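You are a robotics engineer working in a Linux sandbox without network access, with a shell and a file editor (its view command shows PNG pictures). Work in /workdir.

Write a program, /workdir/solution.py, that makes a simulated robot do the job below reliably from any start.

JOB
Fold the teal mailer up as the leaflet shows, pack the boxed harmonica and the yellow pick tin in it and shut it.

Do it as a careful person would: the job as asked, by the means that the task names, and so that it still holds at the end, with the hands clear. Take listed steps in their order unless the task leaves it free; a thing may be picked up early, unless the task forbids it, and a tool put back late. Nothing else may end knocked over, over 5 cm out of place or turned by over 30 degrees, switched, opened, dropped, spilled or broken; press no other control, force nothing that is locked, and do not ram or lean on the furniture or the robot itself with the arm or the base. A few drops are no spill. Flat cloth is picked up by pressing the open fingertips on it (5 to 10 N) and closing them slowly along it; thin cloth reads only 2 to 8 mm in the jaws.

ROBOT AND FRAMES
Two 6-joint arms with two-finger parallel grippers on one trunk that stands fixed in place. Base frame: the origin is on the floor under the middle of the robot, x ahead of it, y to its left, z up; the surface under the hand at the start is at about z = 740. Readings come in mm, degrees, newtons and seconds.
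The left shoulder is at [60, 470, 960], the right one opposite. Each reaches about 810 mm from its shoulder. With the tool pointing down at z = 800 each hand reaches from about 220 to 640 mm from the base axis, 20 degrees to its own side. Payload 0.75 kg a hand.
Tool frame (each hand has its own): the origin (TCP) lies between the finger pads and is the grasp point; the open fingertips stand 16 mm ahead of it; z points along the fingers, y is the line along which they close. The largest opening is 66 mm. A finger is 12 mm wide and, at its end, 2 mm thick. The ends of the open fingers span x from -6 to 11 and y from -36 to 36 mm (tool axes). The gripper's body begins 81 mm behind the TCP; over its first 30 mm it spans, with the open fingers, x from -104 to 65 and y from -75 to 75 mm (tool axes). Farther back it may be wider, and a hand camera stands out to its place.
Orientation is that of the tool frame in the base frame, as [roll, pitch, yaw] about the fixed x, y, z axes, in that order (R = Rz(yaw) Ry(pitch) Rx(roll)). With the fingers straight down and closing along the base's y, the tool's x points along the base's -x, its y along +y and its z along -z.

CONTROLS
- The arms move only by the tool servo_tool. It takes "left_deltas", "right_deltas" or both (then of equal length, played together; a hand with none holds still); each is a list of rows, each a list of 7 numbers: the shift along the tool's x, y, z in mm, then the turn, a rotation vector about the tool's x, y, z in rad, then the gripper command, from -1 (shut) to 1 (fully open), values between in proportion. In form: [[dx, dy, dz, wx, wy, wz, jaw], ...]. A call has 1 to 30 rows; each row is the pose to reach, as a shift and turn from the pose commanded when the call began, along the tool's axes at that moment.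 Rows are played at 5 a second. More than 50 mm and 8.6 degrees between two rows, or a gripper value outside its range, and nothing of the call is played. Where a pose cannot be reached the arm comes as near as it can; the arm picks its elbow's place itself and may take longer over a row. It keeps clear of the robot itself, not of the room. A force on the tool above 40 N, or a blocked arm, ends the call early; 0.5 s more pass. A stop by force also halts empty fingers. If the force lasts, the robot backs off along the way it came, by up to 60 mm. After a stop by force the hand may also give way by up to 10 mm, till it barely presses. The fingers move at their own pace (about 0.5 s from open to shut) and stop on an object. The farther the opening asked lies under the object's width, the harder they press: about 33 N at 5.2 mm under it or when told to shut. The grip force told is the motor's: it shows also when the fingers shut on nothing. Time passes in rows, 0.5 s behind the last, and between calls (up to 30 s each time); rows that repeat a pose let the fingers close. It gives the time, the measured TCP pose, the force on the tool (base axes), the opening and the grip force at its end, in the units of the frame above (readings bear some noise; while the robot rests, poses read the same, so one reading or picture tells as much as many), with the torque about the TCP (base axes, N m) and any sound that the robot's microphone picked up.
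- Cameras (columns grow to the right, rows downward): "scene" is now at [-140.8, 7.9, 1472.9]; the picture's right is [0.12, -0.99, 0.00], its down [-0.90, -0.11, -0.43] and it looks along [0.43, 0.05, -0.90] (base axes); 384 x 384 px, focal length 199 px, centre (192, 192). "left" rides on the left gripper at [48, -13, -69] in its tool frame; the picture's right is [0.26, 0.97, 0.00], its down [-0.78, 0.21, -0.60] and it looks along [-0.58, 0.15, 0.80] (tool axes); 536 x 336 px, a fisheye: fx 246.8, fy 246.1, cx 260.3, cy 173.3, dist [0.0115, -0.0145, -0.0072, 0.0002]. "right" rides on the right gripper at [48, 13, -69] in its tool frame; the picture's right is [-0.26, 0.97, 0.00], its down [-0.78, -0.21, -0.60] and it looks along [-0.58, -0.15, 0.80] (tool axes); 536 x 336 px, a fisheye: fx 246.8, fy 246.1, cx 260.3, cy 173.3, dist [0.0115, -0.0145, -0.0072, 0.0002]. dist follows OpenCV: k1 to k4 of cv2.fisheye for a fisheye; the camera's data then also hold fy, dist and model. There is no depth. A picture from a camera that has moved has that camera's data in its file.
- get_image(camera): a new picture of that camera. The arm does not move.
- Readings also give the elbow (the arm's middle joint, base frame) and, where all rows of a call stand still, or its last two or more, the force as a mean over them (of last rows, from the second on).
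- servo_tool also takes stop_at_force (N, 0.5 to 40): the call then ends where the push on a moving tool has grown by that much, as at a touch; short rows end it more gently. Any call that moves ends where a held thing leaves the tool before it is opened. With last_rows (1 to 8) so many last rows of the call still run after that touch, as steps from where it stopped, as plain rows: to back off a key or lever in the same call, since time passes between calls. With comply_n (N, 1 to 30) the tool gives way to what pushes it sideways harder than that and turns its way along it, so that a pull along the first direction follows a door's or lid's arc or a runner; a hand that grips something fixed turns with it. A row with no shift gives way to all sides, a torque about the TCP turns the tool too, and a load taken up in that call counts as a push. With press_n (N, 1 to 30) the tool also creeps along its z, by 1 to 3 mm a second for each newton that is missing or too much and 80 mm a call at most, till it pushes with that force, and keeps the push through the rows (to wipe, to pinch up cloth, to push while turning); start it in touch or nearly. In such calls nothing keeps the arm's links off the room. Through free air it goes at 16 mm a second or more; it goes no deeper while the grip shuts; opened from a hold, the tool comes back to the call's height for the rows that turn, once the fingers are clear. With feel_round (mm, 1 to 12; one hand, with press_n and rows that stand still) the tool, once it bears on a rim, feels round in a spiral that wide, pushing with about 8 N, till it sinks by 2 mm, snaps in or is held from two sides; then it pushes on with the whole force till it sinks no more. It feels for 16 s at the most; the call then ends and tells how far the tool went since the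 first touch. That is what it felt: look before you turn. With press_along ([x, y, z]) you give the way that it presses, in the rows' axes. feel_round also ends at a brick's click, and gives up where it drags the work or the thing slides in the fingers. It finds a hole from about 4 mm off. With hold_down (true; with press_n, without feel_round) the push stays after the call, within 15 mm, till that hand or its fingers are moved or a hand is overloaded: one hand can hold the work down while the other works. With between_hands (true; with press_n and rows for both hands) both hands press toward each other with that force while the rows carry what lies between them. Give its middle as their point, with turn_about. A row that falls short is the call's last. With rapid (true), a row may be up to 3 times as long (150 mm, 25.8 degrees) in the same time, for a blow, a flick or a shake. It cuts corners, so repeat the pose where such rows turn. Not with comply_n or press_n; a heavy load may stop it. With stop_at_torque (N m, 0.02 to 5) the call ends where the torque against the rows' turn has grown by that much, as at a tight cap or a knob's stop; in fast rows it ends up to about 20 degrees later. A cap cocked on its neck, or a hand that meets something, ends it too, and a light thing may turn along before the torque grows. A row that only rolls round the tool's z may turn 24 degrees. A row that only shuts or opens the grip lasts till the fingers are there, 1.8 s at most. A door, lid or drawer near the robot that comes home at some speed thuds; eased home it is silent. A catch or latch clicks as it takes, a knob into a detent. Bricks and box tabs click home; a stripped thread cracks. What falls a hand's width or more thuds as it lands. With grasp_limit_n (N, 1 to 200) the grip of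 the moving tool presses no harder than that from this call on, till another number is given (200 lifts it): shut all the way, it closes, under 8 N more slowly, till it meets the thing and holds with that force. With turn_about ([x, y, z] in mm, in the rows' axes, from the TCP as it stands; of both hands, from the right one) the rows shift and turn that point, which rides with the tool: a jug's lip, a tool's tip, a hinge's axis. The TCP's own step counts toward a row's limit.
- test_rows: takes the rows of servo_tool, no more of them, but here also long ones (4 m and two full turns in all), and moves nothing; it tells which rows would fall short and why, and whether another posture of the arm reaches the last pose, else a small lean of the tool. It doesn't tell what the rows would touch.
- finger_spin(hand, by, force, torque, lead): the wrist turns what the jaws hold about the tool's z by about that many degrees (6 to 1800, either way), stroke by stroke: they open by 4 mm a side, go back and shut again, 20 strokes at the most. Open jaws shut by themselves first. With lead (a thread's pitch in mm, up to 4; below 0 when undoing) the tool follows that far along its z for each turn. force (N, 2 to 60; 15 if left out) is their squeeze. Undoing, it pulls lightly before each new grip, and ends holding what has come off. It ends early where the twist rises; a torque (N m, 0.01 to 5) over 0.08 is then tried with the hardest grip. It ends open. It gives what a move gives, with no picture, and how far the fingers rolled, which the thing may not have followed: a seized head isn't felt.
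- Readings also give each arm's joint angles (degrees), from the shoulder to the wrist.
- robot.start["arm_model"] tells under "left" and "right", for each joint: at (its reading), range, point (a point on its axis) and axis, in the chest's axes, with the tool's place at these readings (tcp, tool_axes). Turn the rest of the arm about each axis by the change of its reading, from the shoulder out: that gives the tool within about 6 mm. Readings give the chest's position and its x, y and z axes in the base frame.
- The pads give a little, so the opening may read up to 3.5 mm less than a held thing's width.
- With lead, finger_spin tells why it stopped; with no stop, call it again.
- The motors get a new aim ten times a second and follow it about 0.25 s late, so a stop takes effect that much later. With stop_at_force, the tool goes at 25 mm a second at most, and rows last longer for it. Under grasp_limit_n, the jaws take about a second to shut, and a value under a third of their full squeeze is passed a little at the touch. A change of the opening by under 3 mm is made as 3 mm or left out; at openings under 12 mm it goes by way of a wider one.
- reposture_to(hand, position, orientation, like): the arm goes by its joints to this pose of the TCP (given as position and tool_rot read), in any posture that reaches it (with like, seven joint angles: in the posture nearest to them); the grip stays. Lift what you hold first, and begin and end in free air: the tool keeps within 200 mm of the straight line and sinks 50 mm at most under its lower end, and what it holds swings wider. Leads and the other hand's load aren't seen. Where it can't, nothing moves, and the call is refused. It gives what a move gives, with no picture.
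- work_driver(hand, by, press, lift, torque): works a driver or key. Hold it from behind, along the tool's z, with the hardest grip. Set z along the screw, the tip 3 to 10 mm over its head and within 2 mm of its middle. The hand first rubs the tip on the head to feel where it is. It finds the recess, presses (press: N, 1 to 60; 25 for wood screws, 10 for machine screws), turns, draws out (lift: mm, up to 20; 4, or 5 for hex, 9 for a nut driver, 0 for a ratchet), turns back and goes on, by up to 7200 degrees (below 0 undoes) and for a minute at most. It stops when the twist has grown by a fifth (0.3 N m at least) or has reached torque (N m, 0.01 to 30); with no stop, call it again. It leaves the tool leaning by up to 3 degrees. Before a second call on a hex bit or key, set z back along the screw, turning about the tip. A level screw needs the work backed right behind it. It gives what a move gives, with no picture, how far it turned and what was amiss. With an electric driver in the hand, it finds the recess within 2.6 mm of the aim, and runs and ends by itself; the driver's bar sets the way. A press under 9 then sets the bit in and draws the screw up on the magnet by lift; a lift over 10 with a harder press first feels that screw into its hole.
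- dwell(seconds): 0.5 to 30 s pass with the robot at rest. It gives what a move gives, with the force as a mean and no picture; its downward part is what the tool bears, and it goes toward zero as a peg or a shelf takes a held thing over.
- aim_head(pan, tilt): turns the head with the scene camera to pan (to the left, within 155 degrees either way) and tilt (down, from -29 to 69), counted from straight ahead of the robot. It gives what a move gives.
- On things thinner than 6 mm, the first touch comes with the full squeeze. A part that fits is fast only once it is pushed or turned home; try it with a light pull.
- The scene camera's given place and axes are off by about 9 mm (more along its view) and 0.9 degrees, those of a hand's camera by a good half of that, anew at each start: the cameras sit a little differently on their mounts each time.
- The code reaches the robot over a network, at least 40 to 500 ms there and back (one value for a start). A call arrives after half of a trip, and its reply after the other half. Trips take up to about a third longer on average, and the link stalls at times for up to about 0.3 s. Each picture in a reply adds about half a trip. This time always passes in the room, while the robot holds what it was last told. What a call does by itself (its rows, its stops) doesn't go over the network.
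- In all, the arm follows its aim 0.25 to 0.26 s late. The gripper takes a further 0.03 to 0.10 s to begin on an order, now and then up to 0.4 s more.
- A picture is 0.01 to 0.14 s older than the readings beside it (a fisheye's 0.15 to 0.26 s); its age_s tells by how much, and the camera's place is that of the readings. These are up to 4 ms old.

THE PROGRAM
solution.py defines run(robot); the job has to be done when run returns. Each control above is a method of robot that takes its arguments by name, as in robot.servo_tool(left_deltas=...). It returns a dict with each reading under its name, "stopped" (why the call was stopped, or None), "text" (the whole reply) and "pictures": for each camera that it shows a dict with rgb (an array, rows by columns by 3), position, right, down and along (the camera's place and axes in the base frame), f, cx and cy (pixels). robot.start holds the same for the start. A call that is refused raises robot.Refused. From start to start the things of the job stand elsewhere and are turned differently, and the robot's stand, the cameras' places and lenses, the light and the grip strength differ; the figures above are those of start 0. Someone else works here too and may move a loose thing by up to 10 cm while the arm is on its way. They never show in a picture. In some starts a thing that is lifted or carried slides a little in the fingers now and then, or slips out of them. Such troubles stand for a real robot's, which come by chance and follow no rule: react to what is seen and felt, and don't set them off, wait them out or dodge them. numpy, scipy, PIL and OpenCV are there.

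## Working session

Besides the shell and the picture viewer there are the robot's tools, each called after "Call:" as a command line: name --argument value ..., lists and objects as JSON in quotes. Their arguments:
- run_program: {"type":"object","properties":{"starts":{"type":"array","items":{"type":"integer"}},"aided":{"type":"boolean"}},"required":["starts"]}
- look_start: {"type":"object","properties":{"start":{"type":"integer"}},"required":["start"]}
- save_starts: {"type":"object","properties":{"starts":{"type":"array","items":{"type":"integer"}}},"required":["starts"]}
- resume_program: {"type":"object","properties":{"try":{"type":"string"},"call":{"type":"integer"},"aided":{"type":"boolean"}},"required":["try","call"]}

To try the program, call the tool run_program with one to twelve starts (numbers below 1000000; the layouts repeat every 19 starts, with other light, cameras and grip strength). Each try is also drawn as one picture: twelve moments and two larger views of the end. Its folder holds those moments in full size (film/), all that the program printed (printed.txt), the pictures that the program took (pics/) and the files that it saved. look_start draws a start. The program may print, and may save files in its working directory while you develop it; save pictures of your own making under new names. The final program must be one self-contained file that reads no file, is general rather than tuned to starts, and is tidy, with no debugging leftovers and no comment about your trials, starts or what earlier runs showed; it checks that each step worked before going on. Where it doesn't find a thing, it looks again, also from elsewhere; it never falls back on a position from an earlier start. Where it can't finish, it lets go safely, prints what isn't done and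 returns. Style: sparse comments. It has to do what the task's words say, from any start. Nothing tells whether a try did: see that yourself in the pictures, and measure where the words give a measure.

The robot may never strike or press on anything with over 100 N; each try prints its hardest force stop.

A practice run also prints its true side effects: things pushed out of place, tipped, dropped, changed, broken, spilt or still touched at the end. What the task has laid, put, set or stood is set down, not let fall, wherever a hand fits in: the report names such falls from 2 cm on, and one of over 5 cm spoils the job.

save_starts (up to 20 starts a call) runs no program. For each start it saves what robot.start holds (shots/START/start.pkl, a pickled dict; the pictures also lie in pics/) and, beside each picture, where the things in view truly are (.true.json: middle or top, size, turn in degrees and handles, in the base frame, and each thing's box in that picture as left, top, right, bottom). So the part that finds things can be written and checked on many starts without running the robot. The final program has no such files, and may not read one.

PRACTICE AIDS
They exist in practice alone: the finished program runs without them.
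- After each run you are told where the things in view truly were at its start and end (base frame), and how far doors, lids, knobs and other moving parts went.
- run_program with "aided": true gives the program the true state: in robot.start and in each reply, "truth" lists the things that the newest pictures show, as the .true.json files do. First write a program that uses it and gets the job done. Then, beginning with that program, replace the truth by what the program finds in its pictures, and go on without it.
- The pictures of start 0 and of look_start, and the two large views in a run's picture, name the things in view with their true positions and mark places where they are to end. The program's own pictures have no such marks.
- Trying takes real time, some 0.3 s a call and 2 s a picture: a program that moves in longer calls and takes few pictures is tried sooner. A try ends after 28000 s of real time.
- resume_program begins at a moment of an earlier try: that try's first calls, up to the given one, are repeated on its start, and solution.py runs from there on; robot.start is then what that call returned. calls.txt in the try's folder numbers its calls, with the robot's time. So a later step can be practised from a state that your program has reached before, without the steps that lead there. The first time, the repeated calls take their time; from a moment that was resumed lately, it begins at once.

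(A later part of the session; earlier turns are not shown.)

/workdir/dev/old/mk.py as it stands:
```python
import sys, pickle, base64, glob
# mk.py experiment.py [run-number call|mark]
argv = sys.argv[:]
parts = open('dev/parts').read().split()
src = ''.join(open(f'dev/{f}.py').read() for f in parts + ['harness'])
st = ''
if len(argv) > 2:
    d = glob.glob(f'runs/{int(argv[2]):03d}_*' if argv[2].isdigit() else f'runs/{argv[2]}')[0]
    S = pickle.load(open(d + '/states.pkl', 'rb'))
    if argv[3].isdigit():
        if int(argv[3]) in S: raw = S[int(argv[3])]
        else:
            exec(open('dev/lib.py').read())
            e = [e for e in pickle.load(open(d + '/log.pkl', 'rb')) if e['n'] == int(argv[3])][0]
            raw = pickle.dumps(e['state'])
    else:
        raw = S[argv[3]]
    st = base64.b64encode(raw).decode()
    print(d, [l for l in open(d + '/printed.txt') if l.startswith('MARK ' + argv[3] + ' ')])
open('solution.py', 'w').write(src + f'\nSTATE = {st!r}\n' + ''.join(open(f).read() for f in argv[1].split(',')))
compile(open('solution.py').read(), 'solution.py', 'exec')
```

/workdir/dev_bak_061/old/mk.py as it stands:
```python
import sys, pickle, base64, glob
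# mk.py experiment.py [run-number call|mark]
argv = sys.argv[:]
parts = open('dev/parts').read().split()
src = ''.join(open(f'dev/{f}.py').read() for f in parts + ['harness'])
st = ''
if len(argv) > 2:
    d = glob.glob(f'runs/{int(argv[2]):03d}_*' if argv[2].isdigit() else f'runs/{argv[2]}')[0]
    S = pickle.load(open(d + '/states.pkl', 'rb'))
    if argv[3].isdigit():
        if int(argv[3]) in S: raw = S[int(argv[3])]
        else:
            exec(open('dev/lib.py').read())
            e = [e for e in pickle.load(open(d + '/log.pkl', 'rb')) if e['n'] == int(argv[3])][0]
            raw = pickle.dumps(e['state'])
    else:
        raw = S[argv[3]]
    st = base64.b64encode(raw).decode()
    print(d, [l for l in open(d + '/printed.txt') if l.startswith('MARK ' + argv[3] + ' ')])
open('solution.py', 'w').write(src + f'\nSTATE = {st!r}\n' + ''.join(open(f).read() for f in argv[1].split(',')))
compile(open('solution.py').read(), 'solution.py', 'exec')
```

```bash
cd /workdir && cat dev/p3.py
```

```text
# Looking and holding

ASIDE = -20, 160, 140
GRIPS = {'front': ((-53.5, 20, 38), lean(32, 0, -90)), 'side': ((-28, 84.8, 44), lean(0, -25, -180))}


def at(b, a, p, R, gap=SHUT, finger=0, push=(0, 0, 0), frame=None):
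    """A pose on the mailer, given as for the left hand; finger picks one fingertip in place of their middle."""
    (G, t), M = frame or b.box.base(), np.diag([1., a.side, 1])
    return Pose(t + G @ M @ (p - R[:, 1] * finger * gap / 2), G @ M @ R @ M, gap, G @ M @ push)


def parked(a):
    return Pose(np.array([330, 290 * a.side, 980.]), lean(30 * a.side, 0, -90 * a.side))


def hover(b, a, w):
    """Goes near the work and makes sure from there that the mailer has not been moved."""
    b.swing({a: w}, hold=2)
    see(b, [a], far=0)


def inspect(b, a, p, *changed):
    """Looks from near by, and from farther off as well if a panel isn't where it was thought to be."""
    thought, w = b.box, at(b, a, p, lean(30, 0, -90), OPEN)
    b.swing({a: w}, hold=2)
    views = see(b, [a], *changed)
    if any(abs(b.box.fold[name] - thought.fold[name]) > 10 for name in changed):
        b.swing({a: parked(a)}, hold=2)
        b.box = thought
        b.box = best_fit(b, [*views, b.view(a)], changed, 16)
        b.swing({a: w})


def release(b):
    if b.holder:
        a, w, b.holder = b.holder, b.anchor, None
        b.go(a, w, hold=1)
        b.go(a, w.but(gap=30), hold=1)
        b.go(a, w.but(gap=30).back(70), step=15)


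def survey(b, *changed):
    release(b)
    b.swing({a: parked(a) for a in b.arms}, hold=2)
    see(b, b.arms, *changed)


def pin(b, a, p, leans):
    """Presses the card onto the table with the open fingertips, in the first lean that the arm takes with ease."""
    def pose():
        return max((at(b, a, (*p, 4), lean(*k), OPEN) for k in leans), key=lambda w: min(a.ease(w, w.back(60)), 8))
    hover(b, a, pose().back(60))
    w = pose()
    b.reach(a, w.back(10), 2.5)
    b.go(a, w, w.but(push=-16 * Z), step=4)


def unpin(b, a):
    w = a.goal.but(push=0 * Z)
    b.go(a, w, w.back(8), w.back(60), step=15)
    b.swing({a: parked(a)})


def grasp(b, a, wall):
    def pose():
        return at(b, a, GRIPS[wall][0] - 36 * cos(b.box.fold['front']) * X, GRIPS[wall][1], 34)
    survey(b)
    hover(b, a, pose().back(70))
    w = pose()
    b.reach(a, w.back(36))
    b.reach(a, w, 1.6, step=8)
    b.go(a, w.but(gap=SHUT), hold=3)
    check(1 < a.width < 12, f'the {wall} wall is not in the jaws')
    b.holder, b.held, b.anchor = a, wall, w.but(gap=SHUT)
    b.box.at[:2] -= 36 * cos(b.box.fold['front']) * b.box.base()[0][:2, 0]
    b.box.fold['front'] = 90


def take(b, a, wall, to):
    """Holds the mailer by a wall, slides it to where the other hand can work on it and presses it down."""
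    if (b.holder, b.held) == (a, wall):
        b.swing({b.other(a): parked(b.other(a))}, hold=0)
    else:
        grasp(b, a, wall)
    route = []
    for place in np.linspace(b.box.at, to, 5):
        G = rot(Z, place[2] - b.box.at[2])
        route.append(Pose(np.r_[place[:2], TABLE] + G @ (b.anchor.p - b.box.base()[1]), G @ b.anchor.R, SHUT))
    b.go(a, *route, step=8, turn=3, hold=1)
    check(norm(a.error()) < 6.8, f'the {wall} wall has slid in the jaws')
    b.settle(a)
    b.anchor, b.box.at = route[-1], np.array(to, float)
    b.go(a, b.anchor.but(push=-7 * Z), hold=1)
    check(a.width > 1, f'the {wall} wall has slipped out of the jaws')


# The front and back walls

def glide(b, routes):
    """Slides fingertips over the table. One that sticks would dig in ever harder, so it backs up and goes on higher."""
    lift = dict.fromkeys(routes, 0)
    for poses in stages(routes, 10, 8):
        for _ in range(4):
            b.follow({a: [w.moved(lift[a] * Z)] for a, w in zip(routes, poses)}, step=5, turn=2)
            stuck = [a for a in routes if norm(a.error()[:2]) > 7]
            if not stuck:
                break
            for a in stuck:
                b.go(a, a.goal.but(p=a.pose().p))
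                lift[a] += 1.2
        lift = {a: max(up - .3, 0) for a, up in lift.items()}


def drag(b, goal):
    """Slides the flat blank by two fingertips in the notches between its back ears and its wings."""
    def notch(a, y, z, push=0):
        def pose(k, y, z):
            return at(b, a, (118, y, z + 3), lean(*k, -90), push=-push * Z)
        leans = [(out, ahead) for out in range(15, 56, 10) for ahead in range(0, -31, -10)]
        return pose(max(leans, key=lambda k: min(a.ease(pose(k, 95, 0), pose(k, 125, 40)), 25) + .4 * k[1]
                        - .02 * abs(k[0] - 30)), y, z)

    def both(*route, **options):
        b.follow({a: [notch(a, *k) for k in route] for a in b.arms}, **options)
    b.swing({a: notch(a, 125, 40) for a in b.arms}, hold=2)
    see(b, b.arms)
    both((125, 40), (112, 7), hold=1)
    for a in b.arms:
        b.settle(a, 2)
    both((110, 0), (110, 0, 1.2), step=4)
    routes = {a: [] for a in b.arms}
    for b.box.at in np.linspace(b.box.at, goal, 5):
        for a in b.arms:
            routes[a].append(notch(a, 90, 0, 1.2))
    glide(b, routes)
    both((100, 0), (106, 8), (125, 40), step=15)


def lay_askew(b, within):
    """Turns the blank so that one hand pushes straight at its front edge and the other at a back ear; gives both."""
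    s = math.copysign(1, b.box.at[2])
    goal, play = np.array([348, -20 * s, 47 * s]), np.array([8, 8, 3])
    for more in range(5):
        if norm((goal - b.box.at) * [1, 1, 2.5]) < within + more:
            return b.arms[::-int(s)]
        drag(b, goal + np.clip(goal - b.box.at, -play, play))
        survey(b)
    raise Trouble('the blank does not follow the fingers')


def about(b, a, crease, out, R):
    """Poses of the outer fingertip at some radius and angle round a crease that lies on the table."""
    finger = np.sign(out @ R[:, 1])
    toe = 4.85 * abs(R[2, 0]) + max(0, -2.2 * finger * R[2, 1])

    def tip(r, deg, gap=OPEN, shift=0):
        return at(b, a, np.r_[crease, toe] + r * (out * cos(deg) + Z * sin(deg)) + shift, R, gap, finger)
    return tip


def pry(b, a, name, tip, r, enough):
    """Bends a flat panel off the table by the friction of a fingertip on its cut edge."""
    inward, reach = tip(r - 1, 0).p - tip(r, 0).p, tip(r, 0).p - shoulder(a.side)
    askew = math.degrees(math.atan2(np.cross(inward, reach)[2], inward @ reach))
    # The arm is stiff along its reach, and only a push near that line keeps the finger from skidding.
    push = 14 * rot(Z, np.clip(.65 * askew, -20, 20)) @ inward
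    hover(b, a, tip(r + 14, 0).moved(45 * Z))
    for _ in range(6):
        if b.box.fold[name] > enough:
            return
        b.reach(a, tip(r + 7, 0).moved(5 * Z))
        b.go(a, tip(r + 6, 0).but(push=-3.5 * Z), step=3, hold=1)
        up = max(a.error()[2] - 1, 0) * Z
        # The push comes before the move, or the slanted finger digs into the table.
        b.go(a, *[tip(r + k, 0, shift=up).but(push=6.5 * inward - 3.5 * Z) for k in (6, 6, -3, -3, -3)],
             tip(r - 2, 0, shift=up).but(push=push - 3 * Z), step=3)
        b.go(a, *[tip(r - 2, deg, shift=up).but(push=push) for deg in (0, 0, 0, *range(1, 9), *range(10, 31, 2))])
        b.go(a, tip(r, 30), tip(r + 14, 30), tip(r + 14, 0).moved(45 * Z), hold=2)
        see(b, [a], name, far=8)
    raise Trouble(f'the {name} panel does not come off the table')


def raise_front(b):
    b.loose.update({'front': (0, 120), 'left front ear': (-24, 4), 'right front ear': (-24, 4)})
    if b.box.fold['front'] < 78:
        a, o = lay_askew(b, 12)
        pin(b, o, (24, -3), [(0, 20, 0), (0, 10, 0), (10, 10, 0)])
        tip = about(b, a, (-53.5, 30), -X, rot(Y, -12) @ lean(35, 0, -90))
        pry(b, a, 'front', tip, 61, 6)
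        now = min(b.box.fold['front'], 68)
        under = min(61 * sin(now) - 1, 16) * np.array([.32, 0, -1])

        def scoop(deg):
            """The fingertip goes along with the panel's edge, which would jam if it had to slide."""
            push = np.interp(deg, [now, 50], [5, 2]) * (tip(60, deg).p - tip(61, deg).p)
            return tip(61, deg, shift=under).but(push=push)

        def press(deg):
            return tip(50, deg - 5, 24, 40 * Y)
        b.reach(a, tip(61, now, shift=under - 8 * X + 2 * Z))
        b.go(a, tip(61, now, shift=under), *map(scoop, np.linspace(now, 70, 24)), step=4)
        b.go(a, tip(49, 76, 44, 25 * Y), *map(press, range(95, 156, 5)), step=4, hold=26)
        b.go(a, *map(press, range(145, 74, -10)), step=6, hold=1)
        b.go(a, press(75).moved(30 * Z), press(75).back(90))
        b.box.fold.update({'front': 87, 'left front ear': -14, 'right front ear': -14})
        unpin(b, o)
        survey(b, 'front')
        check(b.box.fold['front'] > 78, 'the front wall does not stay up')
    b.loose['front'] = 70, 115


def raise_back(b):
    """Pries up one of the back wall's ears and swings the wall up by it."""
    a, o = lay_askew(b, 20)[::-1] if b.box.fold['back'] < 10 else b.arms[::1 if b.box.at[2] > 0 else -1]
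    ear, z = a.name + ' back ear', -np.array([sin(35), cos(35), 0])
    flat = np.array([np.cross(Z, z), Z, z]).T
    b.loose.update({'back': (0, 110), ear: (-30, 60), o.name + ' back ear': (-21, 4)})

    def grip(wall, deg, gap=SHUT, finger=0):
        return at(b, a, (88, 110, CARD + finger * CARD), flat, gap, finger,
                  frame=b.box.panel(ear, {'back': wall, ear: deg}))

    def swung(wall):
        return grip(wall, np.interp(wall, [0, 45, 90, 120, 155], [50, 35, 0, -20, -35]))

    def bend(now, to):
        check(1 < a.width < 12, 'the back ear is not in the jaws')
        start, route = b.box.at, []
        for wall in np.linspace(now, 90, 10)[1:]:
            b.box.at = start + ([385, 16 - 16 * a.side, 0] - start) * max(wall - 20, 0) / 70
            route.append(swung(wall))
        b.go(a, *route, step=8, turn=3)
        b.go(a, *[swung(wall).but(push=-5 * Z) for wall in np.linspace(105, to, 4)], turn=2.5, hold=26)
        b.go(a, *[swung(wall).but(push=-3 * Z) for wall in range(140, 89, -10)], grip(90, 10), turn=3, hold=2)
        b.go(a, grip(90, 10, 30), hold=2)
        b.go(a, grip(90, 10, 30).back(25), grip(90, 10, 30).back(35).moved(60 * Z))
        b.box.fold.update({'back': 84, ear: 3, o.name + ' back ear': -8})
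        survey(b, 'back', ear)
    if b.box.fold['back'] < 35:
        pin(b, o, (70, 50), [(20, 0, -90), (28, -5, -90), (36, -10, -90), (44, -15, -90)])
        tip = about(b, a, (86, 84.8), Y, rot(X, 50) @ flat)
        pry(b, a, ear, tip, 49, 12)
        b.go(a, tip(56, 1).moved(4 * Z))
        b.go(a, tip(56, 1), tip(41, 1), tip(37, 12), tip(35, 30), grip(0, 50, OPEN, -1), step=3)
        b.go(a, grip(0, 50, 8, -1), step=4)
        b.go(a, grip(0, 50), hold=3)
        unpin(b, o)
        bend(0, 151)
    for to in (152, 155):
        if b.box.fold['back'] < 82:
            w = grip(b.box.fold['back'], b.box.fold[ear], 40)
            b.swing({a: w.back(60)}, hold=0)
            b.reach(a, w.back(36))
            b.go(a, w, w.but(gap=SHUT), step=10, hold=3)
            bend(b.box.fold['back'], to)
    check(b.box.fold['back'] > 72, 'the back wall does not stay up')
    b.loose['back'] = 55, 112


# The ears and the side walls

def fold_ear(b, a, wall, to):
    """Sweeps an ear far into the mailer, from where it springs back to about square."""
    e, behind = (1, 30) if wall == 'back' else (-1, 18)

    def tip(deg, force=0, r=38):
        along, normal = np.array([-e * sin(deg), cos(deg), 0]), np.array([e * cos(deg), sin(deg), 0])
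        crease, k = [e * (53.5 + 22 * cos(b.box.fold[wall])), 84.8, 24], np.clip((50 - deg) / 70, 0, 1)
        R = lean(44 + 11 * k, -27 + 25 * k, -184) if wall == 'back' else lean(45, -3, -175)
        return at(b, a, crease + r * along + 6.5 * normal, R, push=-force * normal)
    now = b.box.fold[f'{a.name} {wall} ear'] - behind
    b.swing({a: tip(now, r=65).moved(55 * Z)}, hold=0)
    b.go(a, tip(now, r=65), tip(now), step=12)
    b.go(a, *[tip(deg, max(deg, 0) / 60) for deg in np.linspace(now, to, 16)], step=6, hold=1)
    b.insist(a)
    b.go(a, *[tip(deg, (deg - 80) / 30) for deg in np.linspace(to, 80, 5)], tip(70), step=8)
    b.go(a, tip(70).back(30), tip(70).back(40).moved(50 * Z))
    b.box.fold[f'{a.name} {wall} ear'] = 87


def fold_ears(b, a):
    take(b, b.other(a), 'front', (388, 15, -14 * a.side))
    ears = {wall: f'{a.name} {wall} ear' for wall in ('back', 'front')}
    b.loose.update(dict.fromkeys(ears.values(), (-25, 115)))
    for more in (0, 6, 12, None):
        inspect(b, a, (0, 115, 110), 'back', *ears.values())
        open_ears = [wall for wall, ear in ears.items() if b.box.fold[ear] < 78]
        if not open_ears:
            break
        check(more is not None, 'an ear does not stay in')
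        for wall in open_ears:
            fold_ear(b, a, wall, {'back': 152, 'front': 138}[wall] + more)
    b.loose.update(dict.fromkeys(ears.values(), (60, 112)))


def right_back(b, a, to):
    """Pushes the back wall upright by the lid's wing."""
    def tip(wall, off=0):
        G, t = b.box.panel(a.name + ' wing', {'back': wall})
        return at(b, a, 0 * Z, lean(45, 22, 0)).but(p=t + G @ [172, 105 * a.side, -6 - off])
    now = b.box.fold['back']
    b.swing({a: tip(now, 14).back(70)}, hold=0)
    b.reach(a, tip(now, 14))
    b.go(a, tip(to), step=5, hold=2)
    b.go(a, tip(now, 10), tip(now, 10).back(60))
    b.box.fold['back'] = 85


def raise_side(b, a):
    """The holding hand tips the mailer, so that a finger of the other gets under the side flap and can bend it up."""
    def under(y, z, gap=46):
        return at(b, a, (-15, y, z), lean(50, 10, 0), gap, 1)
    o, w, (G, t) = b.holder, b.anchor, b.box.base()
    tilt, pivot = rot(G[:, 0], 10.5 * a.side), t - 88 * a.side * G[:, 1]
    b.swing({a: under(240, 50, OPEN)}, hold=0)
    b.go(o, w, Pose(pivot + tilt @ (w.p - pivot) + 4 * Z, tilt @ w.R, SHUT), hold=1)
    b.reach(a, under(236, 11, OPEN))
    b.go(a, under(195, 11, OPEN), step=8)
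    b.follow({a: [under(194, 20, OPEN), under(189, 35, OPEN)], o: [w, w.but(push=-8 * Z)]}, step=6, hold=1)
    b.go(a, under(170, 66, 56), under(140, 89), under(103, 98), under(80, 98), under(62, 91), step=6, hold=2)
    b.go(a, under(90, 100), under(140, 92), under(185, 75), step=10)
    b.go(a, under(200, 130))
    b.box.fold.update({a.name + ' outer': 46, a.name + ' top': 12})


def over_side(b, a, z, gap=SHUT, force=0):
    return at(b, a, (-5, 83.5, z), lean(12, -14, -180), gap, push=-force * Z)


def roll_side(b, a):
    """Rolls the inner wall over the ears, squeezes it against the outer one and drags its tabs home."""
    def jaws(y, z, out, gap):
        return at(b, a, (-5, y, z), lean(out, np.interp(out, [0, 30], [-14, -22]), -180), gap, 1)

    def pinch(gap, z, up=0):
        return at(b, a, (-5, 84.8, z), lean(0, -14, -180), gap, push=up * Z)
    walls, clicks = family(a.name + ' outer'), b.clicks
    if sum(b.box.fold[name] for name in walls[1:]) < 45:
        way_in = (185, 115, 30, 50), (175, 72, 30, 50), (124, 90, 28, 50), (98, 91, 26, 50), (76, 82, 25, 52), \
< truncated lines 343-402 >
...th it the lid backward, which makes room for packing."""
    a = b.left

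    def grip(lid, tuck, gap=SHUT):
        return at(b, a, (0, 54, 30), lean(65, 0, 90), gap, frame=b.box.upright('tuck', lid=lid, tuck=tuck))
    take(b, b.right, 'front', (380, 0, -10))
    b.loose.update(lid=(-30, 25), tuck=(-10, 100))
    inspect(b, a, ASIDE, 'lid', 'tuck')
    for back in (-38, -44):
        lid, tuck = b.box.fold['lid'], b.box.fold['tuck']
        if tuck > 45 and lid < -7:
            break
        w = grip(lid, tuck, 40)
        b.swing({a: w.back(60)}, hold=0)
        b.reach(a, w.back(30))
        b.go(a, w, step=12)
        b.go(a, w.but(gap=SHUT), hold=3)
        check(1 < a.width < 12, 'the tuck flap is not in the jaws')
        b.go(a, grip(-20, max(tuck, 20)), grip(back, 55), grip(back, 80), grip(back, 108), turn=3.5, hold=12)
        b.go(a, grip(back + 5, 85), grip(-22, 60), turn=4, hold=1)
        b.go(a, grip(-22, 60, 24), hold=2)
        b.go(a, grip(-22, 60, 24).back(60), step=15)
        b.box.fold.update(lid=-15, tuck=56)
        inspect(b, a, ASIDE, 'lid', 'tuck')
    check(b.box.fold['tuck'] > 45, 'the tuck flap does not stay bent')
    b.loose.update(lid=(-26, 10), tuck=(40, 76))


def turn_wing(b, a):
    """Pinches the wing and turns it about its crease as far as the wrist goes."""
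    def grip(deg, gap=SHUT):
        G = rot(Z, deg)
        return at(b, a, [0, 77, 58] + 37 * G @ Y, G @ lean(36, 0, -90), gap, frame=b.box.upright('lid'))
    now = b.box.fold[a.name + ' wing']
    b.swing({a: grip(now, 40).back(70)}, hold=0)
    b.reach(a, grip(now, 40).back(36))
    b.go(a, grip(now, 40), step=12)
    b.go(a, grip(now), hold=3)
    check(1 < a.width < 12, 'the wing is not in the jaws')
    b.go(a, *map(grip, np.linspace(now, 85, 8)), turn=4, hold=1)
    b.go(a, *map(grip, np.linspace(85, 51, 4)), hold=1)
    b.go(a, grip(51, 24), hold=2)
    b.go(a, grip(51, 24).back(55), step=15)
    b.box.fold[a.name + ' wing'] = 44


def press_wing(b, a):
    """The front finger sweeps the wing round while the rear one backs the lid."""
    def tip(deg):
        x, y = [0, 77] + 38 * np.array([-sin(deg), cos(deg)]) + 3 * np.array([cos(deg), sin(deg)])
        rear = np.interp(deg, [115, 145, 162], [9, 5, 1])
        return at(b, a, (x, y, 58), lean(55, 0, -90), rear - x, -1, frame=b.box.upright('lid'))
    now = b.box.fold[a.name + ' wing'] - 20
    b.swing({a: tip(now).back(45)})
    b.settle(a, 2)
    b.go(a, tip(now), step=12)
    b.go(a, *map(tip, np.linspace(now, 162, 14)), step=5, hold=27)
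    b.go(a, *map(tip, range(150, 69, -10)), step=8)
    b.go(a, tip(70).back(60))
    b.box.fold[a.name + ' wing'] = 94


def fold_wing(b, a):
    take(b, b.other(a), 'front' if a is b.left else 'side', (380, 0, -10 * a.side))
    wing = a.name + ' wing'
    b.loose[wing] = -15, 115
    inspect(b, a, ASIDE, wing)
    if b.box.fold[wing] < 28:
        turn_wing(b, a)
        inspect(b, a, ASIDE, wing)
        check(b.box.fold[wing] > 28, 'the wing does not stay bent')
    if b.box.fold[wing] < 87:
        press_wing(b, a)
        inspect(b, a, ASIDE, wing)
        check(b.box.fold[wing] > 87, 'the wing does not stay in')
    b.loose[wing] = 50, 112


# Packing and shutting

def set_out(b):
    """Leaves the mailer where both hands reach into it and round it."""
    goal = np.array([305, -32, -30])
    for more in range(5):
        if norm((goal - b.box.at) * [1, 1, 2.5]) < 12 + 3 * more and not b.holder:
            return
        take(b, b.left, 'side', goal)
        survey(b)
    raise Trouble('the mailer does not stay where it is put')


def above(a, spot, height):
    return Pose(np.r_[spot[:2], TABLE + height], lean(5 * a.side, 0, -90 * a.side))


def find(b, thing):
    """The nearer hand, the thing's place (x, y, yaw) and that hand's view of it from above."""
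    def glimpses():
        yield b.first_view
        for a in b.arms:
            for x, y in ((330, 290), (400, 380), (260, 200)):
                b.swing({a: above(a, (x, y * a.side), 230)}, hold=2)
                yield b.view(a)
            b.swing({a: parked(a)}, hold=0)
        yield b.view()
    for view in glimpses():
        score, spot = locate(thing, view, (185, -470), (560, 520))
        note('glimpse', round(score, 2), spot)  #D
        a = b.left if spot[1] > b.box.at[1] else b.right
        for _ in range(3 * (score > .35)):
            b.swing({a: above(a, spot, 150)}, hold=2)
            view, guess = b.view(a), spot
            score, spot = locate(thing, view, guess[:2] - 140, guess[:2] + 140)
            note('hover', round(score, 2), spot)  #D
            if score < .5:
                break
            if norm((spot - guess)[:2]) < 25:
                return a, spot, view
    raise Trouble(f'the {thing.name} is not to be seen')


def clearance(box, w):
    """How far the hand keeps from the edges of the card."""
    (G, t), parts = box.frames(), hand_parts(w.gap)[:, None]
    P = (turned(G[EDGE_PANEL], EDGE_POINT) + t[EDGE_PANEL] - w.p) @ w.R
    return np.maximum(parts.min(2) - P, P - parts.max(2)).max(2).min()


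def pick(b, a, thing, spot, view, spin):
    """Grips the thing by two of its sides, with the hand spun clear of the mailer and of all else on the table."""
    def merit(w):
        P = np.array([(x, y, 0) for x in (-25, 0, 25) for y in (-80, -60, 60, 80)]
                     + [(x, y, 0) for x in (60, 80) for y in (-30, 0, 30)]) @ w.R.T + w.p
        bare = sample(np.maximum(view.warm, 1 - view.known), view.pixels(P)).sum()
        room = min(clearance(b.box, w.back(up)) for up in (0, 30, 60, 90))
        return min(a.ease(w, w.back(180)), 10) + bare + min(room, 15) - angle(w.R, tool(spin)) / 60

    def pose(turn):
        return Pose(np.r_[spot[:2], TABLE + 5], tool(turn + spot[2] * (thing is HARMONICA)))
    turn = max(range(0, 360, 180 if thing is HARMONICA else 15), key=lambda turn: merit(pose(turn)))
    b.swing({a: pose(turn).back(180)}, hold=0)
    b.swing({a: pose(turn).back(50)}, hold=2)
    guess, (score, spot) = spot, locate(thing, b.view(a), spot[:2] - 40, spot[:2] + 40)
    note('close', round(score, 2), spot, 'turn', turn, 'room', round(clearance(b.box, pose(turn))))  #D
    spot[2] = guess[2] + (spot[2] - guess[2] + 90) % 180 - 90
    check(score > .5 and norm((spot - guess)[:2]) < 20, f'the {thing.name} has been moved')
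    b.reach(a, pose(turn).back(28), 1.6)
    b.reach(a, pose(turn), 1.6, step=10)
    b.go(a, pose(turn).but(gap=SHUT), hold=4, grasp_limit_n=16)


def reach_in(b, a, start, work, end):
    """Takes the fingers down into the mailer, slowly through the places (x, y, z, downward force) and out again."""
    def tips(x, y, z, force=0):
        return at(b, a, (x, y, z), lean(0, -12, -180), 24, push=-force * Z)
    b.swing({a: tips(-48, 0, 150)}, hold=0)
    b.go(a, tips(-32, 0, 88), tips(*start), step=14)
    b.go(a, *[tips(*place) for place in work], step=7, hold=3)
    b.go(a, tips(*end), tips(-32, 0, 88), tips(-48, 0, 150), step=14)


def nudge(b, a):
    """Pushes the harmonica against the back wall, which leaves room for the tin."""
    reach_in(b, a, (-16, 0, 40), [(-10, 0, 15), (11, 0, 15)], (-10, 0, 20))


def shove(b, a, thing, now, to):
    """Slides a thing in the mailer by pressing on its top."""
    start, top = np.clip(now - [5, 0], [-20, -36], [12, 36]), 2 * CARD + thing.height
    end = np.clip(start + to - now, [-20, -36], [13, 36])
    reach_in(b, a, (*start, top + 12), [(*start, top), (*start, top, 4), (*end, top, 4)], (*end, top + 12))


def put_in(b, a, thing, spot, view):
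    """Carries the thing low over the table, lifts it over the side wall and sets it down before the leaning lid."""
    if thing is HARMONICA:
        spin, way = -90, [(-15, 190, 32, 10), (-28, 160, 90, 24), (-24, 0, 85, 24), (3, 0, 50, 24), (20, 0, 22, 24),
                          (23, 0, 13, 22)]
    else:
        spin, way = -180, [(28, 185, 30, 0), (-12, 135, 80, 8), (-24, 0, 78, 8), (-19, 0, 40, 3), (-17, 0, 8, 0)]
    pick(b, a, thing, spot, view, b.box.at[2] + a.side * spin)
    check(abs(a.width - thing.width) < 6, f'the {thing.name} is not in the jaws')
    source, b.lifted = a.goal, (a, thing)
    short = max(190 - a.side * b.box.local(source.p)[1], 0)
    route = [source.back(25), source.back(25).moved(short * a.side * b.box.base()[0][:, 1]),
             *(at(b, a, p, lean(0, -tilt, spin)) for *p, tilt in way)]

    def holds():
        check(a.width > 10, f'the {thing.name} has slipped out of the jaws')
    try:
        b.go(a, *route[:2], step=10, hold=1)
        holds()
        b.swing({a: route[2]}, hold=0)
        holds()
        now = best_fit(b, [b.view(b.other(a))], (), 16)
        check(norm(now.at - b.box.at) < 9, 'the mailer has been moved')
        b.go(a, route[3])
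        b.reach(a, route[4], 1.6)
        holds()
        b.go(a, *route[5:], step=8, hold=1)
    except Trouble:
        if a.width > 10:
            put_back(b, a, route, source)
        raise
    b.go(a, route[-1].but(gap=thing.width + 8), hold=3, grasp_limit_n=200)
    way_out = [*route[-2:3:-1], route[4].but(p=at(b, a, (-48, 0, 110), route[4].R).p)]
    b.go(a, *[w.but(gap=thing.width + 8) for w in way_out], step=10)
    if thing is HARMONICA:
        nudge(b, a)


def put_back(b, a, route, source):
    a.aim, a.goal = a.q, a.pose().but(gap=SHUT)
    passed = np.argmin([norm(w.p - a.goal.p) for w in route])
    for w in route[max(passed - 1, 0)::-1]:
        b.swing({a: w})
    b.go(a, source.back(3), step=8, hold=2)


def lies_inside(b, a, thing):
    """Looks into the mailer from over its lid, and moves the thing if it is in the way of the flaps or of the tin."""
    for last in (False, False, False, True):
        b.swing({a: at(b, a, (-45, 20, 225), lean(0, -10, -90), OPEN)}, hold=2)
        view = see(b, [a, b.other(a)])[0]
        score, spot = locate(thing, view, b.box.at[:2] - 70, b.box.at[:2] + 70, TABLE + 2 * CARD)
        x, y = now = b.box.local(np.r_[spot[:2], TABLE])[:2] * [1, a.side]
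        note('inside', thing.name, round(score, 2), round(x), round(y), round(spot[2] - b.box.at[2]))  #D
        inside = score > .3 and abs(x) < 45 and abs(y) < 70
        if last or not inside:
            break
        if thing is HARMONICA and (x < 13 or abs(y) > 17):
            shove(b, a, thing, now, (max(x, 20), 0))
        elif thing is HARMONICA and x < 23:
            nudge(b, a)
        elif thing is TIN and (x < -23 or abs(y) > 45):
            shove(b, a, thing, now, (-15, 0))
        else:
            break
    b.swing({a: parked(a)})
    return inside


def pack(b, thing):
    set_out(b)
    if b.lifted[1] is not thing or not lies_inside(b, *b.lifted):
        a, spot, view = find(b, thing)
        put_in(b, a, thing, spot, view)
        check(lies_inside(b, a, thing), f'the {thing.name} is not in the mailer')


def shut_lid(b):
    """One hand backs the mailer; the other steers the tuck flap in behind the front wall and presses the lid down."""
    a, o, R = b.left, b.right, lean(14, -20, -90)

    def on_lid(lid, short=0):
        return [53.5, 12, 62.6] + (103.9 - short) * rot(Y, -lid) @ Z

    def steer(lid, tuck):
        """The front fingertip on the tuck flap and the rear one, where it can reach, on the lid."""
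        out, across = rot(Y, -lid) @ X, rot(Y, -lid - tuck) @ Z
        front = on_lid(lid) + 40 * across + CARD * np.cross(Y, across)
        gap = ((on_lid(lid) - front) @ out + CARD) / (R[:, 1] @ out)
        return at(b, a, front, R, np.clip(gap, 24, OPEN), -1, np.clip(lid / 50, 0, 1) * np.array([1, 0, -1.5]))

    def press(lid, ahead=4, force=2):
        """The rear fingertip on the lid, with the front one lifted clear of the wall."""
        return at(b, a, on_lid(lid, 51) + CARD * rot(Y, -lid) @ X, lean(14, ahead, -90), OPEN, 1, -force * Z)

    def stop(x, y, z):
        return at(b, o, (x, y, z), lean(0, 54, 0), 56)
    b.loose.update(lid=(-26, 96), tuck=(40, 125))
    survey(b, 'left wing', 'right wing')
    for arm in b.arms:
        if b.box.fold[arm.name + ' wing'] < 84 and b.box.fold['lid'] < 15:
            fold_wing(b, arm)
    set_out(b)
    b.swing({o: stop(100, 60, 100)}, hold=0)
    b.reach(o, stop(74, 0, 48))
    b.go(o, stop(54, 0, 42), step=5, hold=2)
    inspect(b, a, ASIDE, 'lid', 'tuck')
    lid, tuck, ahead = b.box.fold['lid'], b.box.fold['tuck'], b.box.base()[0][:, 0]
    b.swing({a: steer(lid, tuck).back(40)}, hold=0)
    b.reach(a, steer(lid, tuck).back(10), 1.6)
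    lag = 0 * Z
    for k in ((lid + 3, tuck + 4), (8, 68), (22, 82), (33, 96), (40, 106), (45, 112), (50, 116), (55, 116), (60, 114),
              (64, 111)):
        backed = o.pose().p
        b.go(a, steer(*k).moved(lag), step=5, hold=1)
        lag = np.clip(.5 * lag - .5 * a.error(), -6, 6)
        b.box.at += ahead * (ahead @ (o.pose().p - backed))
    b.go(a, press(64, -8), press(67, 0), step=4)
    b.go(a, *map(press, (72, 80, 88)), press(90, force=8), step=4, hold=4)
    b.box.fold.update(lid=90, tuck=90)
    b.go(a, press(88, force=0), press(88, force=0).back(70))
    b.go(o, stop(76, 0, 52), stop(100, 60, 100))
    survey(b, 'lid')
    check(b.box.fold['lid'] > 85, 'the lid does not stay shut')


def retreat(b):
    """Lets go, draws each hand back along its fingers and lifts it."""
    b.holder = None
    for a in b.arms:
        w = a.pose().but(gap=min(a.width + 22, OPEN))
        a.aim, a.goal = a.q, w
        with suppress(Trouble):
            b.go(a, w, hold=2, grasp_limit_n=200)
        for back, up in ((18, 0), (16, 6), (8, 20), (0, 25)):
            w = a.goal.back(back).moved(up * Z)
            with suppress(Trouble):
                b.swing({a: w if a.ease(w) > 0 else a.goal.moved(18 * Z)}, hold=0)
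    for a in b.arms:
        with suppress(Trouble):
            b.swing({a: parked(a)})


def plan(b):
    return [('find the mailer', calibrate), ('raise the front wall', raise_front), ('raise the back wall', raise_back),
            *[(f'fold the {a.name} ears in', fold_ears, a) for a in b.arms],
            *[(f'raise, roll and lock the {a.name} side wall', lock_side, a) for a in b.arms[::-1]],
            ('bend the tuck flap', fold_tuck), *[(f'bend the {a.name} wing', fold_wing, a) for a in b.arms],
            *[(f'pack the {thing.name}', pack, thing) for thing in (HARMONICA, TIN)], ('shut the lid', shut_lid)]


def attempt(b, what, step, *arguments):
    for again in range(6):
        try:
            if again and b.box:
                survey(b, *b.loose)
            step(b, *arguments)
            return True
        except Trouble as why:
            print(f'Trying to {what}: {why}')
            retreat(b)
    return False


def run(robot):
    b = Bot(robot)
    steps = plan(b)
    for i, step in enumerate(steps):
        if not attempt(b, *step):
            print('Not done:', '; '.join(what for what, *_ in steps[i:]))
            return
    print('The mailer is folded, packed and shut.')
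```

```bash
cd /workdir && cat dev/p1.py && sed -n '/^def pry/,/^def raise_front/p' dev_bak_061/p3.py
```

```text
"""Folds the teal mailer, packs the harmonica and the pick tin in it and shuts it.

Lengths are in mm and angles in degrees. The mailer's frame lies in the middle of its base, with x toward the lid.
"""
import math
import re
from collections import namedtuple
from contextlib import suppress

import cv2
import numpy as np
from scipy.ndimage import map_coordinates
from scipy.optimize import least_squares
from scipy.spatial.transform import Rotation

X, Y, Z = np.eye(3)
SIDE = {'left': 1, 'right': -1}
TABLE = 740.0
OPEN, SHUT = 66.0, 0.0


class Trouble(Exception):
    """A move did not work out."""


def check(good, otherwise):
    if not good:
        raise Trouble(otherwise)


# Geometry

def sin(deg):
    return math.sin(math.radians(deg))


def cos(deg):
    return math.cos(math.radians(deg))


def norm(v):
    return np.linalg.norm(v, axis=-1)


def rodr(v):
    return cv2.Rodrigues(np.asarray(v, float))[0]


def rot(axis, deg):
    return rodr(np.asarray(axis, float) / norm(axis) * math.radians(deg))


def rpy(angles):
    return Rotation.from_euler('xyz', angles, degrees=True).as_matrix()


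def rotvec(R):
    return Rotation.from_matrix(R).as_rotvec()


def angle(Ra, Rb):
    return math.degrees(norm(rotvec(Ra.T @ Rb)))


def yawed(degrees):
    return Rotation.from_rotvec(np.outer(degrees, Z), degrees=True).as_matrix()


def tool(spin):
    return rot(Z, spin) @ np.diag([-1.0, 1.0, -1.0])


def lean(out, ahead, spin):
    """The left tool's axes: spun about its length, its top leant toward the lid and then to its own side."""
    return rot(X, -out) @ rot(Y, ahead) @ tool(spin)


class Pose(namedtuple('Pose', 'p R gap push', defaults=(OPEN, np.zeros(3)))):
    """The point between the fingertips, the tool's axes, the opening and the force put on the work."""

    def but(self, **changes):
        return self._replace(**changes)

    def moved(self, shift):
        return self._replace(p=self.p + shift)

    def back(self, distance):
        return self.moved(-distance * self.R[:, 2])

    def toward(self, other, steps):
        turn = rotvec(self.R.T @ other.R)
        return [Pose(self.p + t * (other.p - self.p), self.R @ rodr(t * turn), self.gap + t * (other.gap - self.gap),
                     self.push + t * (other.push - self.push)) for t in np.arange(1, steps + 1) / steps]


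# The arms

TIP = np.array([3.6, 0, 15.7])
WRIST_AXES = np.array([[0, 0, 1.0], [0, 1, 0], [-1, 0, 0]])
LOW, HIGH = np.array([-170, -100, 22, -171, 4, -172]), np.array([170, 68, 176, 171, 123, 172])
STIFFNESS = np.array([1.3, 3.5, 4.4, .75, 2.0, .2])
SLACK = np.array([[.32, .85, .45, .14, .11, .22], [.32, .5, .55, .25, .11, .3]])


def shoulder(side):
    return np.array([60, 470 * side, 960.0])


def forward(side, q):
    """The TCP, its axes, the elbow and the wrist."""
    upper = rot(Z, -side * q[0]) @ rot(Y, q[1])
    lower = upper @ rot(Y, q[2] - 90)
    elbow = shoulder(side) + upper @ [59.55, 0, 300]
    wrist = elbow + 300 * lower[:, 0]
    R = lower @ rot(X, -side * q[3]) @ rot(Y, q[4]) @ rot(X, -side * q[5]) @ WRIST_AXES
    return wrist + 199.7 * R[:, 2], R, elbow, wrist


def inverse(side, p, R):
    w = p - 199.7 * R[:, 2] - shoulder(side)
    upper, crook = math.hypot(59.55, 300), math.atan2(59.55, 300)
    bend = (w @ w - upper ** 2 - 300 ** 2) / (2 * upper * 300)
    if abs(bend) > 1:
        return None
    bend = math.acos(bend)
    lift = math.atan2(norm(w[:2]), w[2]) - math.atan2(300 * math.sin(bend), upper + 300 * math.cos(bend))
    yaw, q1, q2 = np.degrees([math.atan2(w[1], w[0]), lift - crook, bend + crook])
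    M = (rot(Z, yaw) @ rot(Y, q1 + q2 - 90)).T @ R @ WRIST_AXES.T
    q3, q4, q5 = np.degrees([math.atan2(M[1, 0], -M[2, 0]), math.acos(np.clip(M[0, 0], -1, 1)),
                             math.atan2(M[0, 1], M[0, 2])])
    return np.array([-side * yaw, q1, q2, -side * q3, q4, -side * q5])


def hand_parts(gap):
    """Corners of the hand's convex parts, in the tool's axes from between the fingertips."""
    def block(xs, ys, zs):
        return [(x, y, -z) for x in xs for y in ys for z in zs]
    parts = [block((-19, 14), (-75, 75), (96, 122)), block((-108, -24), (-23, 23), (113, 171)),
             block((32, 62), (-26, 26), (80, 108)), block((-31, 26), (-33, 33), (122, 330))]
    finger = [((-5, 5), (0, 2), 0), ((-20, 13), (4, 20), 40), ((-24, 16), (5, 36), 52),
              ((-26, 17), (7, 42), 75), ((-28, 18), (8, 44), 97)]
    for side in (1, -1):
        cuts = [block(xs, [side * (gap / 2 + y) for y in ys], [z]) for xs, ys, z in finger]
        parts += [p + q for p, q in zip(cuts, cuts[1:])]
    return np.array(parts, float)


def camera_of(pic):
    return np.array(pic['position'], float), np.array([pic['right'], pic['down'], pic['along']], float).T


def nominal_mount(side):
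    right, along = np.array([.256 * side, .9667, 0]), np.array([-.5768, .1528 * side, .8025])
    right /= norm(right)
    along -= right * (along @ right)
    along /= norm(along)
    return np.array([48, -13 * side, -69.]), np.array([right, np.cross(along, right), along]).T


class Arm:
    """One arm, with the offsets of its joints and a model of their softness and friction."""

    def __init__(self, name, start):
        self.name, self.side = name, SIDE[name]
        self.offsets, self.shift = np.zeros(6), np.zeros(3)
        p, angles = np.array(start[name + '_position'], float), np.array(start[name + '_tool_rot'])
        c, C = camera_of(start['pictures'][name])
        self.told_mount = (c - p) @ rpy(angles), rpy(angles).T @ C
        self.mount = nominal_mount(self.side)
        self.read(start)
        self.aim, self.way, self.slack, self.unsure = self.q, np.ones(6), SLACK.copy(), False
        self.wish = self.q + self.give(self.q, 0 * Z)
        self.command = Pose(forward(self.side, self.wish)[0], rpy(90 * np.round(angles / 90)))
        self.goal = self.pose()

    def read(self, reply):
        q = inverse(self.side, np.array(reply[self.name + '_position']), rpy(reply[self.name + '_tool_rot']))
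        self.q = np.delete(reply[self.name + '_joint angles'], 2) if q is None else q
        self.width = reply[self.name + '_grip_width']

    def pose(self, q=None):
        p, R = forward(self.side, (self.q if q is None else q) + self.offsets)[:2]
        return Pose(p + self.shift + R @ TIP, R, self.width)

    def camera(self, q):
        w = self.pose(q)
        return w.p + w.R @ (self.mount[0] - TIP), w.R @ self.mount[1]

    def error(self):
        return self.pose().p - self.goal.p

    def joints(self, w):
        q = inverse(self.side, w.p - w.R @ TIP - self.shift, w.R)
        if q is not None and ((LOW < q - self.offsets) & (q - self.offsets < HIGH)).all():
            return q - self.offsets
        return None

    def ease(self, *poses):
        """How many degrees the joints keep from their limits over these poses."""
        Q = [self.joints(w) for w in poses]
        if any(q is None for q in Q):
            return -99
        return min(np.minimum(q - LOW, (HIGH - q) * [1, 3, 1, 1, 1, 1]).min() for q in Q)

    def carry(self, q, p, gap):
        """Keeps the wrist joints of q and brings the fingertips as near to p as the arm can."""
        for _ in range(3):
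            now = self.pose(q).p
            J = np.array([self.pose(q + e).p - now for e in np.eye(6)[:3]])
            q = np.clip(q + np.r_[np.linalg.solve(J @ J.T + .3 * np.eye(3), J @ (p - now)), 0, 0, 0], LOW, HIGH)
        return q, self.pose(q).but(gap=gap)

    def give(self, q, push):
        """How far the soft joints yield to the arm's weight and to a push on the work."""
        def work(q):
            p, R, elbow, wrist = forward(self.side, q)
            return 3 * p[2] + 4.5 * wrist[2] + 4 * elbow[2] + push @ (p + R @ TIP)
        return (np.array([work(q + .01 * e) for e in np.eye(6)]) - work(q)) / math.radians(10) / STIFFNESS

    def order(self, q, gap):
        return Pose(*forward(self.side, q)[:2], gap)

    def friction(self):
        return np.where(self.way > 0, self.slack[1], -self.slack[0])

    def lead(self, q, w):
        """The command that brings the joints to q against their give and friction."""
        self.aim, self.goal = q, w
        wish = q + self.give(q, w.push)
        moves = abs(wish - self.wish) > .03
        self.way = np.where(moves, np.sign(wish - self.wish), self.way)
        self.wish = np.where(moves, wish, self.wish)
        return self.order(wish + self.friction(), w.gap)

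    def relax(self):
        """After a stop the robot commands each arm to just bear its own weight."""
        q = self.q + self.give(self.q, 0 * Z) + (self.slack[1] - self.slack[0]) / 2
        self.command, self.unsure = self.order(q, self.command.gap), True

    def learn(self, gain):
        """Adapts the friction, or after a stop the command itself, to where the arm came to rest in free air."""
        if self.unsure or norm(self.error()) > 7:
            self.command = self.order(self.wish + self.friction() + self.q - self.aim, self.command.gap)
            self.unsure = False
            return
        k = (self.way > 0).astype(int), np.arange(6)
        lag = np.clip((self.aim - self.q) * self.way, -.6, .6)
        self.slack[k] = np.clip(self.slack[k] + gain * lag, SLACK[k] - .4, SLACK[k] + .5)


def spaced(last, rows):
    """Fills in rows wherever a step is longer than the robot takes."""
    filled = []
    for row in rows:
        n = math.ceil(max(max(norm(w.p - u.p) / 46, angle(u.R, w.R) / 8.2, 1) for u, w in zip(last, row)))
        filled += zip(*[u.toward(w, n) for u, w in zip(last, row)])
        last = row
    return filled


def stages(routes, step, turn):
    """Cuts the arms' routes into rows of poses that lie at most a step and a turn apart."""
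    last, rows = [a.goal for a in routes], []
    for legs in zip(*routes.values()):
        n = max(max(norm(w.p - u.p) / step, angle(u.R, w.R) / turn, norm(w.push - u.push) / 4, 1)
                for u, w in zip(last, legs))
        rows += zip(*[u.toward(w, math.ceil(n - 1e-6)) for u, w in zip(last, legs)])
        last = legs
    return rows


class Bot:
    """Both arms, and what is known of the mailer and of the hold on it."""

    def __init__(self, robot):
        self.robot = robot
        self.arms = self.left, self.right = [Arm(name, robot.start) for name in SIDE]
        self.box, self.loose, self.first_view = None, {}, None
        self.holder, self.held, self.anchor = None, None, None
        self.clicks, self.lifted = 0, (None, None)

    def other(self, a):
        return self.right if a is self.left else self.left

    def call(self, name, **options):
        try:
            return getattr(self.robot, name)(**options)
        except self.robot.Refused as why:
            for a in self.arms:
                a.relax()
            raise Trouble(str(why))

    def play(self, paths, **options):
        """paths: for each arm, rows of joint angles with the pose that they stand for."""
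        rows = list(zip(*[[a.lead(q, w) for q, w in path] for a, path in paths.items()]))
        while rows:
            rows = spaced([a.command for a in paths], rows)
            for a, column in zip(paths, zip(*rows[:30])):
                u, a.command = a.command, column[-1]
                options[a.name + '_deltas'] = [
                    np.r_[(w.p - u.p) @ u.R, rotvec(u.R.T @ w.R), np.clip(w.gap / 33 - 1, -1, 1)].tolist()
                    for w in column]
            reply = self.call('servo_tool', **options)
            self.clicks += reply['text'].count('click')
            for a in self.arms:
                a.read(reply)
            stop = reply['stopped']
            if not stop:
                rows = rows[30:]
                continue
            for a in self.arms:
                a.relax()
            row = re.search(r'row (\d+)', stop)
            # Card that slides off a finger counts as a lost grip; the jaws' opening tells a real one.
            if not row or 'left the tool' not in stop:
                raise Trouble(stop)
            rows = rows[max(1, int(row[1]) - 1):]

    def swing(self, targets, hold=1):
        """Moves through free air: the fingertips on a straight line, the wrist joint by joint."""
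        ends = {a: a.joints(w) for a, w in targets.items()}
        if any(q is None for q in ends.values()):
            raise Trouble('a pose is out of reach')
        n = math.ceil(max(max(norm(w.p - a.goal.p) / 30, abs(ends[a] - a.aim)[3:].sum() / 7, 1)
                          for a, w in targets.items()))
        paths = {}
        for a, w in targets.items():
            line = zip(np.linspace(a.aim, ends[a], n + 1), np.linspace(a.pose(a.aim).p, w.p, n + 1))
            path = [a.carry(q, p, w.gap) for q, p in line]
            paths[a] = path[1:] + path[-1:] * hold
        self.play(paths)
        if hold:
            for a in targets:
                a.learn(.25)

    def follow(self, routes, step=25, turn=5, hold=0, **options):
        """routes: for each arm, an equal number of poses to pass on straight lines."""
        columns = zip(*stages(routes, step, turn))
        paths = {a: [(a.joints(w), w) for w in column] for a, column in zip(routes, columns)}
        if any(q is None for path in paths.values() for q, _ in path):
            raise Trouble('a path is out of reach')
        self.play({a: path + path[-1:] * hold for a, path in paths.items()}, **options)

    def go(self, a, *route, **options):
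        self.follow({a: route}, **options)

    def settle(self, a, within=1.6):
        for _ in range(3):
            if norm(a.error()) < within:
                break
            a.learn(.5)
            a.way = np.where(abs(a.aim - a.q) > .12, np.sign(a.aim - a.q), a.way)
            self.play({a: [(a.aim, a.goal)]})

    def reach(self, a, w, within=2, **options):
        self.go(a, w, hold=1, **options)
        self.settle(a, within)

    def insist(self, a):
        """Pushes on as hard as it takes to bring the fingertips to their goal."""
        way = a.goal.push / norm(a.goal.push)
        soft = (a.pose(a.aim + a.give(a.aim, way) - a.give(a.aim, 0 * Z)).p - a.pose(a.aim).p) @ way
        for _ in range(3):
            more = np.clip(-.8 * a.error() @ way / soft, -1, 2.5)
            self.go(a, a.goal.but(push=a.goal.push + more * way), hold=6)

    def picture(self, a):
        """A picture of the hand's camera, with the joint angles at which it was taken."""
        pic = self.call('get_image', camera=a.name)['pictures'][a.name]
        c, C = camera_of(pic)
        R = Rotation.from_matrix(C @ a.told_mount[1].T).as_matrix()
        q = inverse(a.side, c - R @ a.told_mount[0], R)
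        return dict(pic, q=a.q if q is None else q)

    def view(self, a=None):
        """The view of a hand's camera, or else of the head's."""
        pic = self.picture(a) if a else self.call('get_image', camera='scene')['pictures']['scene']
        return View(pic, *(a.camera(pic['q']) if a else camera_of(pic)), [arm.pose() for arm in self.arms])
def pry(b, a, name, tip, r, enough):
    """Bends a flat panel off the table by the friction of a fingertip on its cut edge."""
    inward, reach = tip(r - 1, 0).p - tip(r, 0).p, tip(r, 0).p - shoulder(a.side)
    askew = math.degrees(math.atan2(np.cross(inward, reach)[2], inward @ reach))
    # The arm is stiff along its reach, and only a push near that line keeps the finger from skidding.
    push = 14 * rot(Z, np.clip(.65 * askew, -20, 20)) @ inward
    hover(b, a, tip(r + 14, 0).moved(45 * Z))
    for _ in range(6):
        if b.box.fold[name] > enough:
            return
        b.reach(a, tip(r + 7, 0).moved(5 * Z))
        b.go(a, tip(r + 6, 0).but(push=-3.5 * Z), *[tip(r - 3, 0).but(push=6.5 * inward - 3.5 * Z)] * 3,
             tip(r - 2, 0).but(push=push - 3 * Z), step=3)
        b.go(a, *[tip(r - 2, deg).but(push=push) for deg in (0, 0, 0, *range(1, 9), *range(10, 31, 2))])
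        b.go(a, tip(r, 30), tip(r + 14, 30), tip(r + 14, 0).moved(45 * Z), hold=2)
        see(b, [a], name, far=8)
    raise Trouble(f'the {name} panel does not come off the table')


def raise_front(b):
```

```bash
cd /workdir && cat dev/mk.py && cat dev/tr.sh && ls dev && ls runs | tail -40 && cat runs/067_start45/printed.txt
```

```text
# mk.py [-r run step | -c run call] [-l last] [-e extra.py] | final
import sys, pickle, base64, glob
argv = sys.argv[1:]
src = ''.join(open(f'dev/{f}.py').read() for f in open('dev/parts').read().split())
if argv == ['final']:
    src = ''.join(l for l in src.splitlines(True) if not l.rstrip().endswith('#D'))
else:
    src += open('dev/harness.py').read(); raw = b''
    def opt(k, n=1): return argv[argv.index(k) + 1:argv.index(k) + 1 + n] if k in argv else None
    if opt('-r') or opt('-c'):
        exec(open('dev/lib.py').read())
        r, k = opt('-r', 2) or opt('-c', 2); d = rundir(r); S = pickle.load(open(d + '/states.pkl', 'rb'))
        if opt('-r'): n, raw = S[int(k)]
        else:
            n = int(k); e = [e for e in load(r) if e['n'] == n and 'state' in e][0]
            raw = pickle.dumps(dict(e['state'], first_view=pickle.loads(S[max(S)][1])['first_view']))
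        print('resume', d, 'call', n)
    src += f'\nSTATE = {base64.b64encode(raw).decode()!r}\n'
    if opt('-l'): src += f'LAST = {opt("-l")[0]}\n'
    if opt('-e'): src += open(opt('-e')[0]).read()
compile(src, 'solution.py', 'exec'); open('solution.py', 'w').write(src)
# tr.sh run from to : trace lines between two calls
awk -v a=$2 -v b=$3 '/^[0-9]/{n=$1} n>=a && n<=b' runs/$1/trace.txt | grep -v ' pic [a-z]*$' | sed -E "s/TEXT //; s/'stops so far[^']*',? ?//; s/\[\]//; s/; the commanded pose.*//; s/ \(the readings.*//; s/ (harm|tin)=[^ ]*/${4:+&}/g" | cut -c1-190
dry.py
final_v1.py
geo.py
harness.py
lib.py
mk.py
mont.py
old
opt.py
ov.py
p1.py
p2.py
p3.py
parts
pv.py
tacc.py
tb.py
tcal.py
tr.sh
tsee.py
058_start14
058_start8
059_start20
059_start21
059_start22
059_start24
059_start27
059_start35
060_start26
060_start27
060_start31
060_start35
061_start19
061_start23
061_start25
061_start28
061_start30
061_start32
061_start36
061_start37
062_start37
063_start28
064_start21
064_start29
064_start32
064_start33
064_start34
064_start37
065_start33
066_start37
067_start38
067_start39
067_start40
067_start41
067_start42
067_start43
067_start44
067_start45
067_start46
067_start47
Trying to raise the back wall: the right back ear panel does not come off the table
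Trying to raise the back wall: the right back ear panel does not come off the table
Trying to raise the back wall: the right back ear panel does not come off the table
Trying to raise the back wall: the right back ear panel does not come off the table
Trying to raise the back wall: a path is out of reach
The mailer is folded, packed and shut.
```

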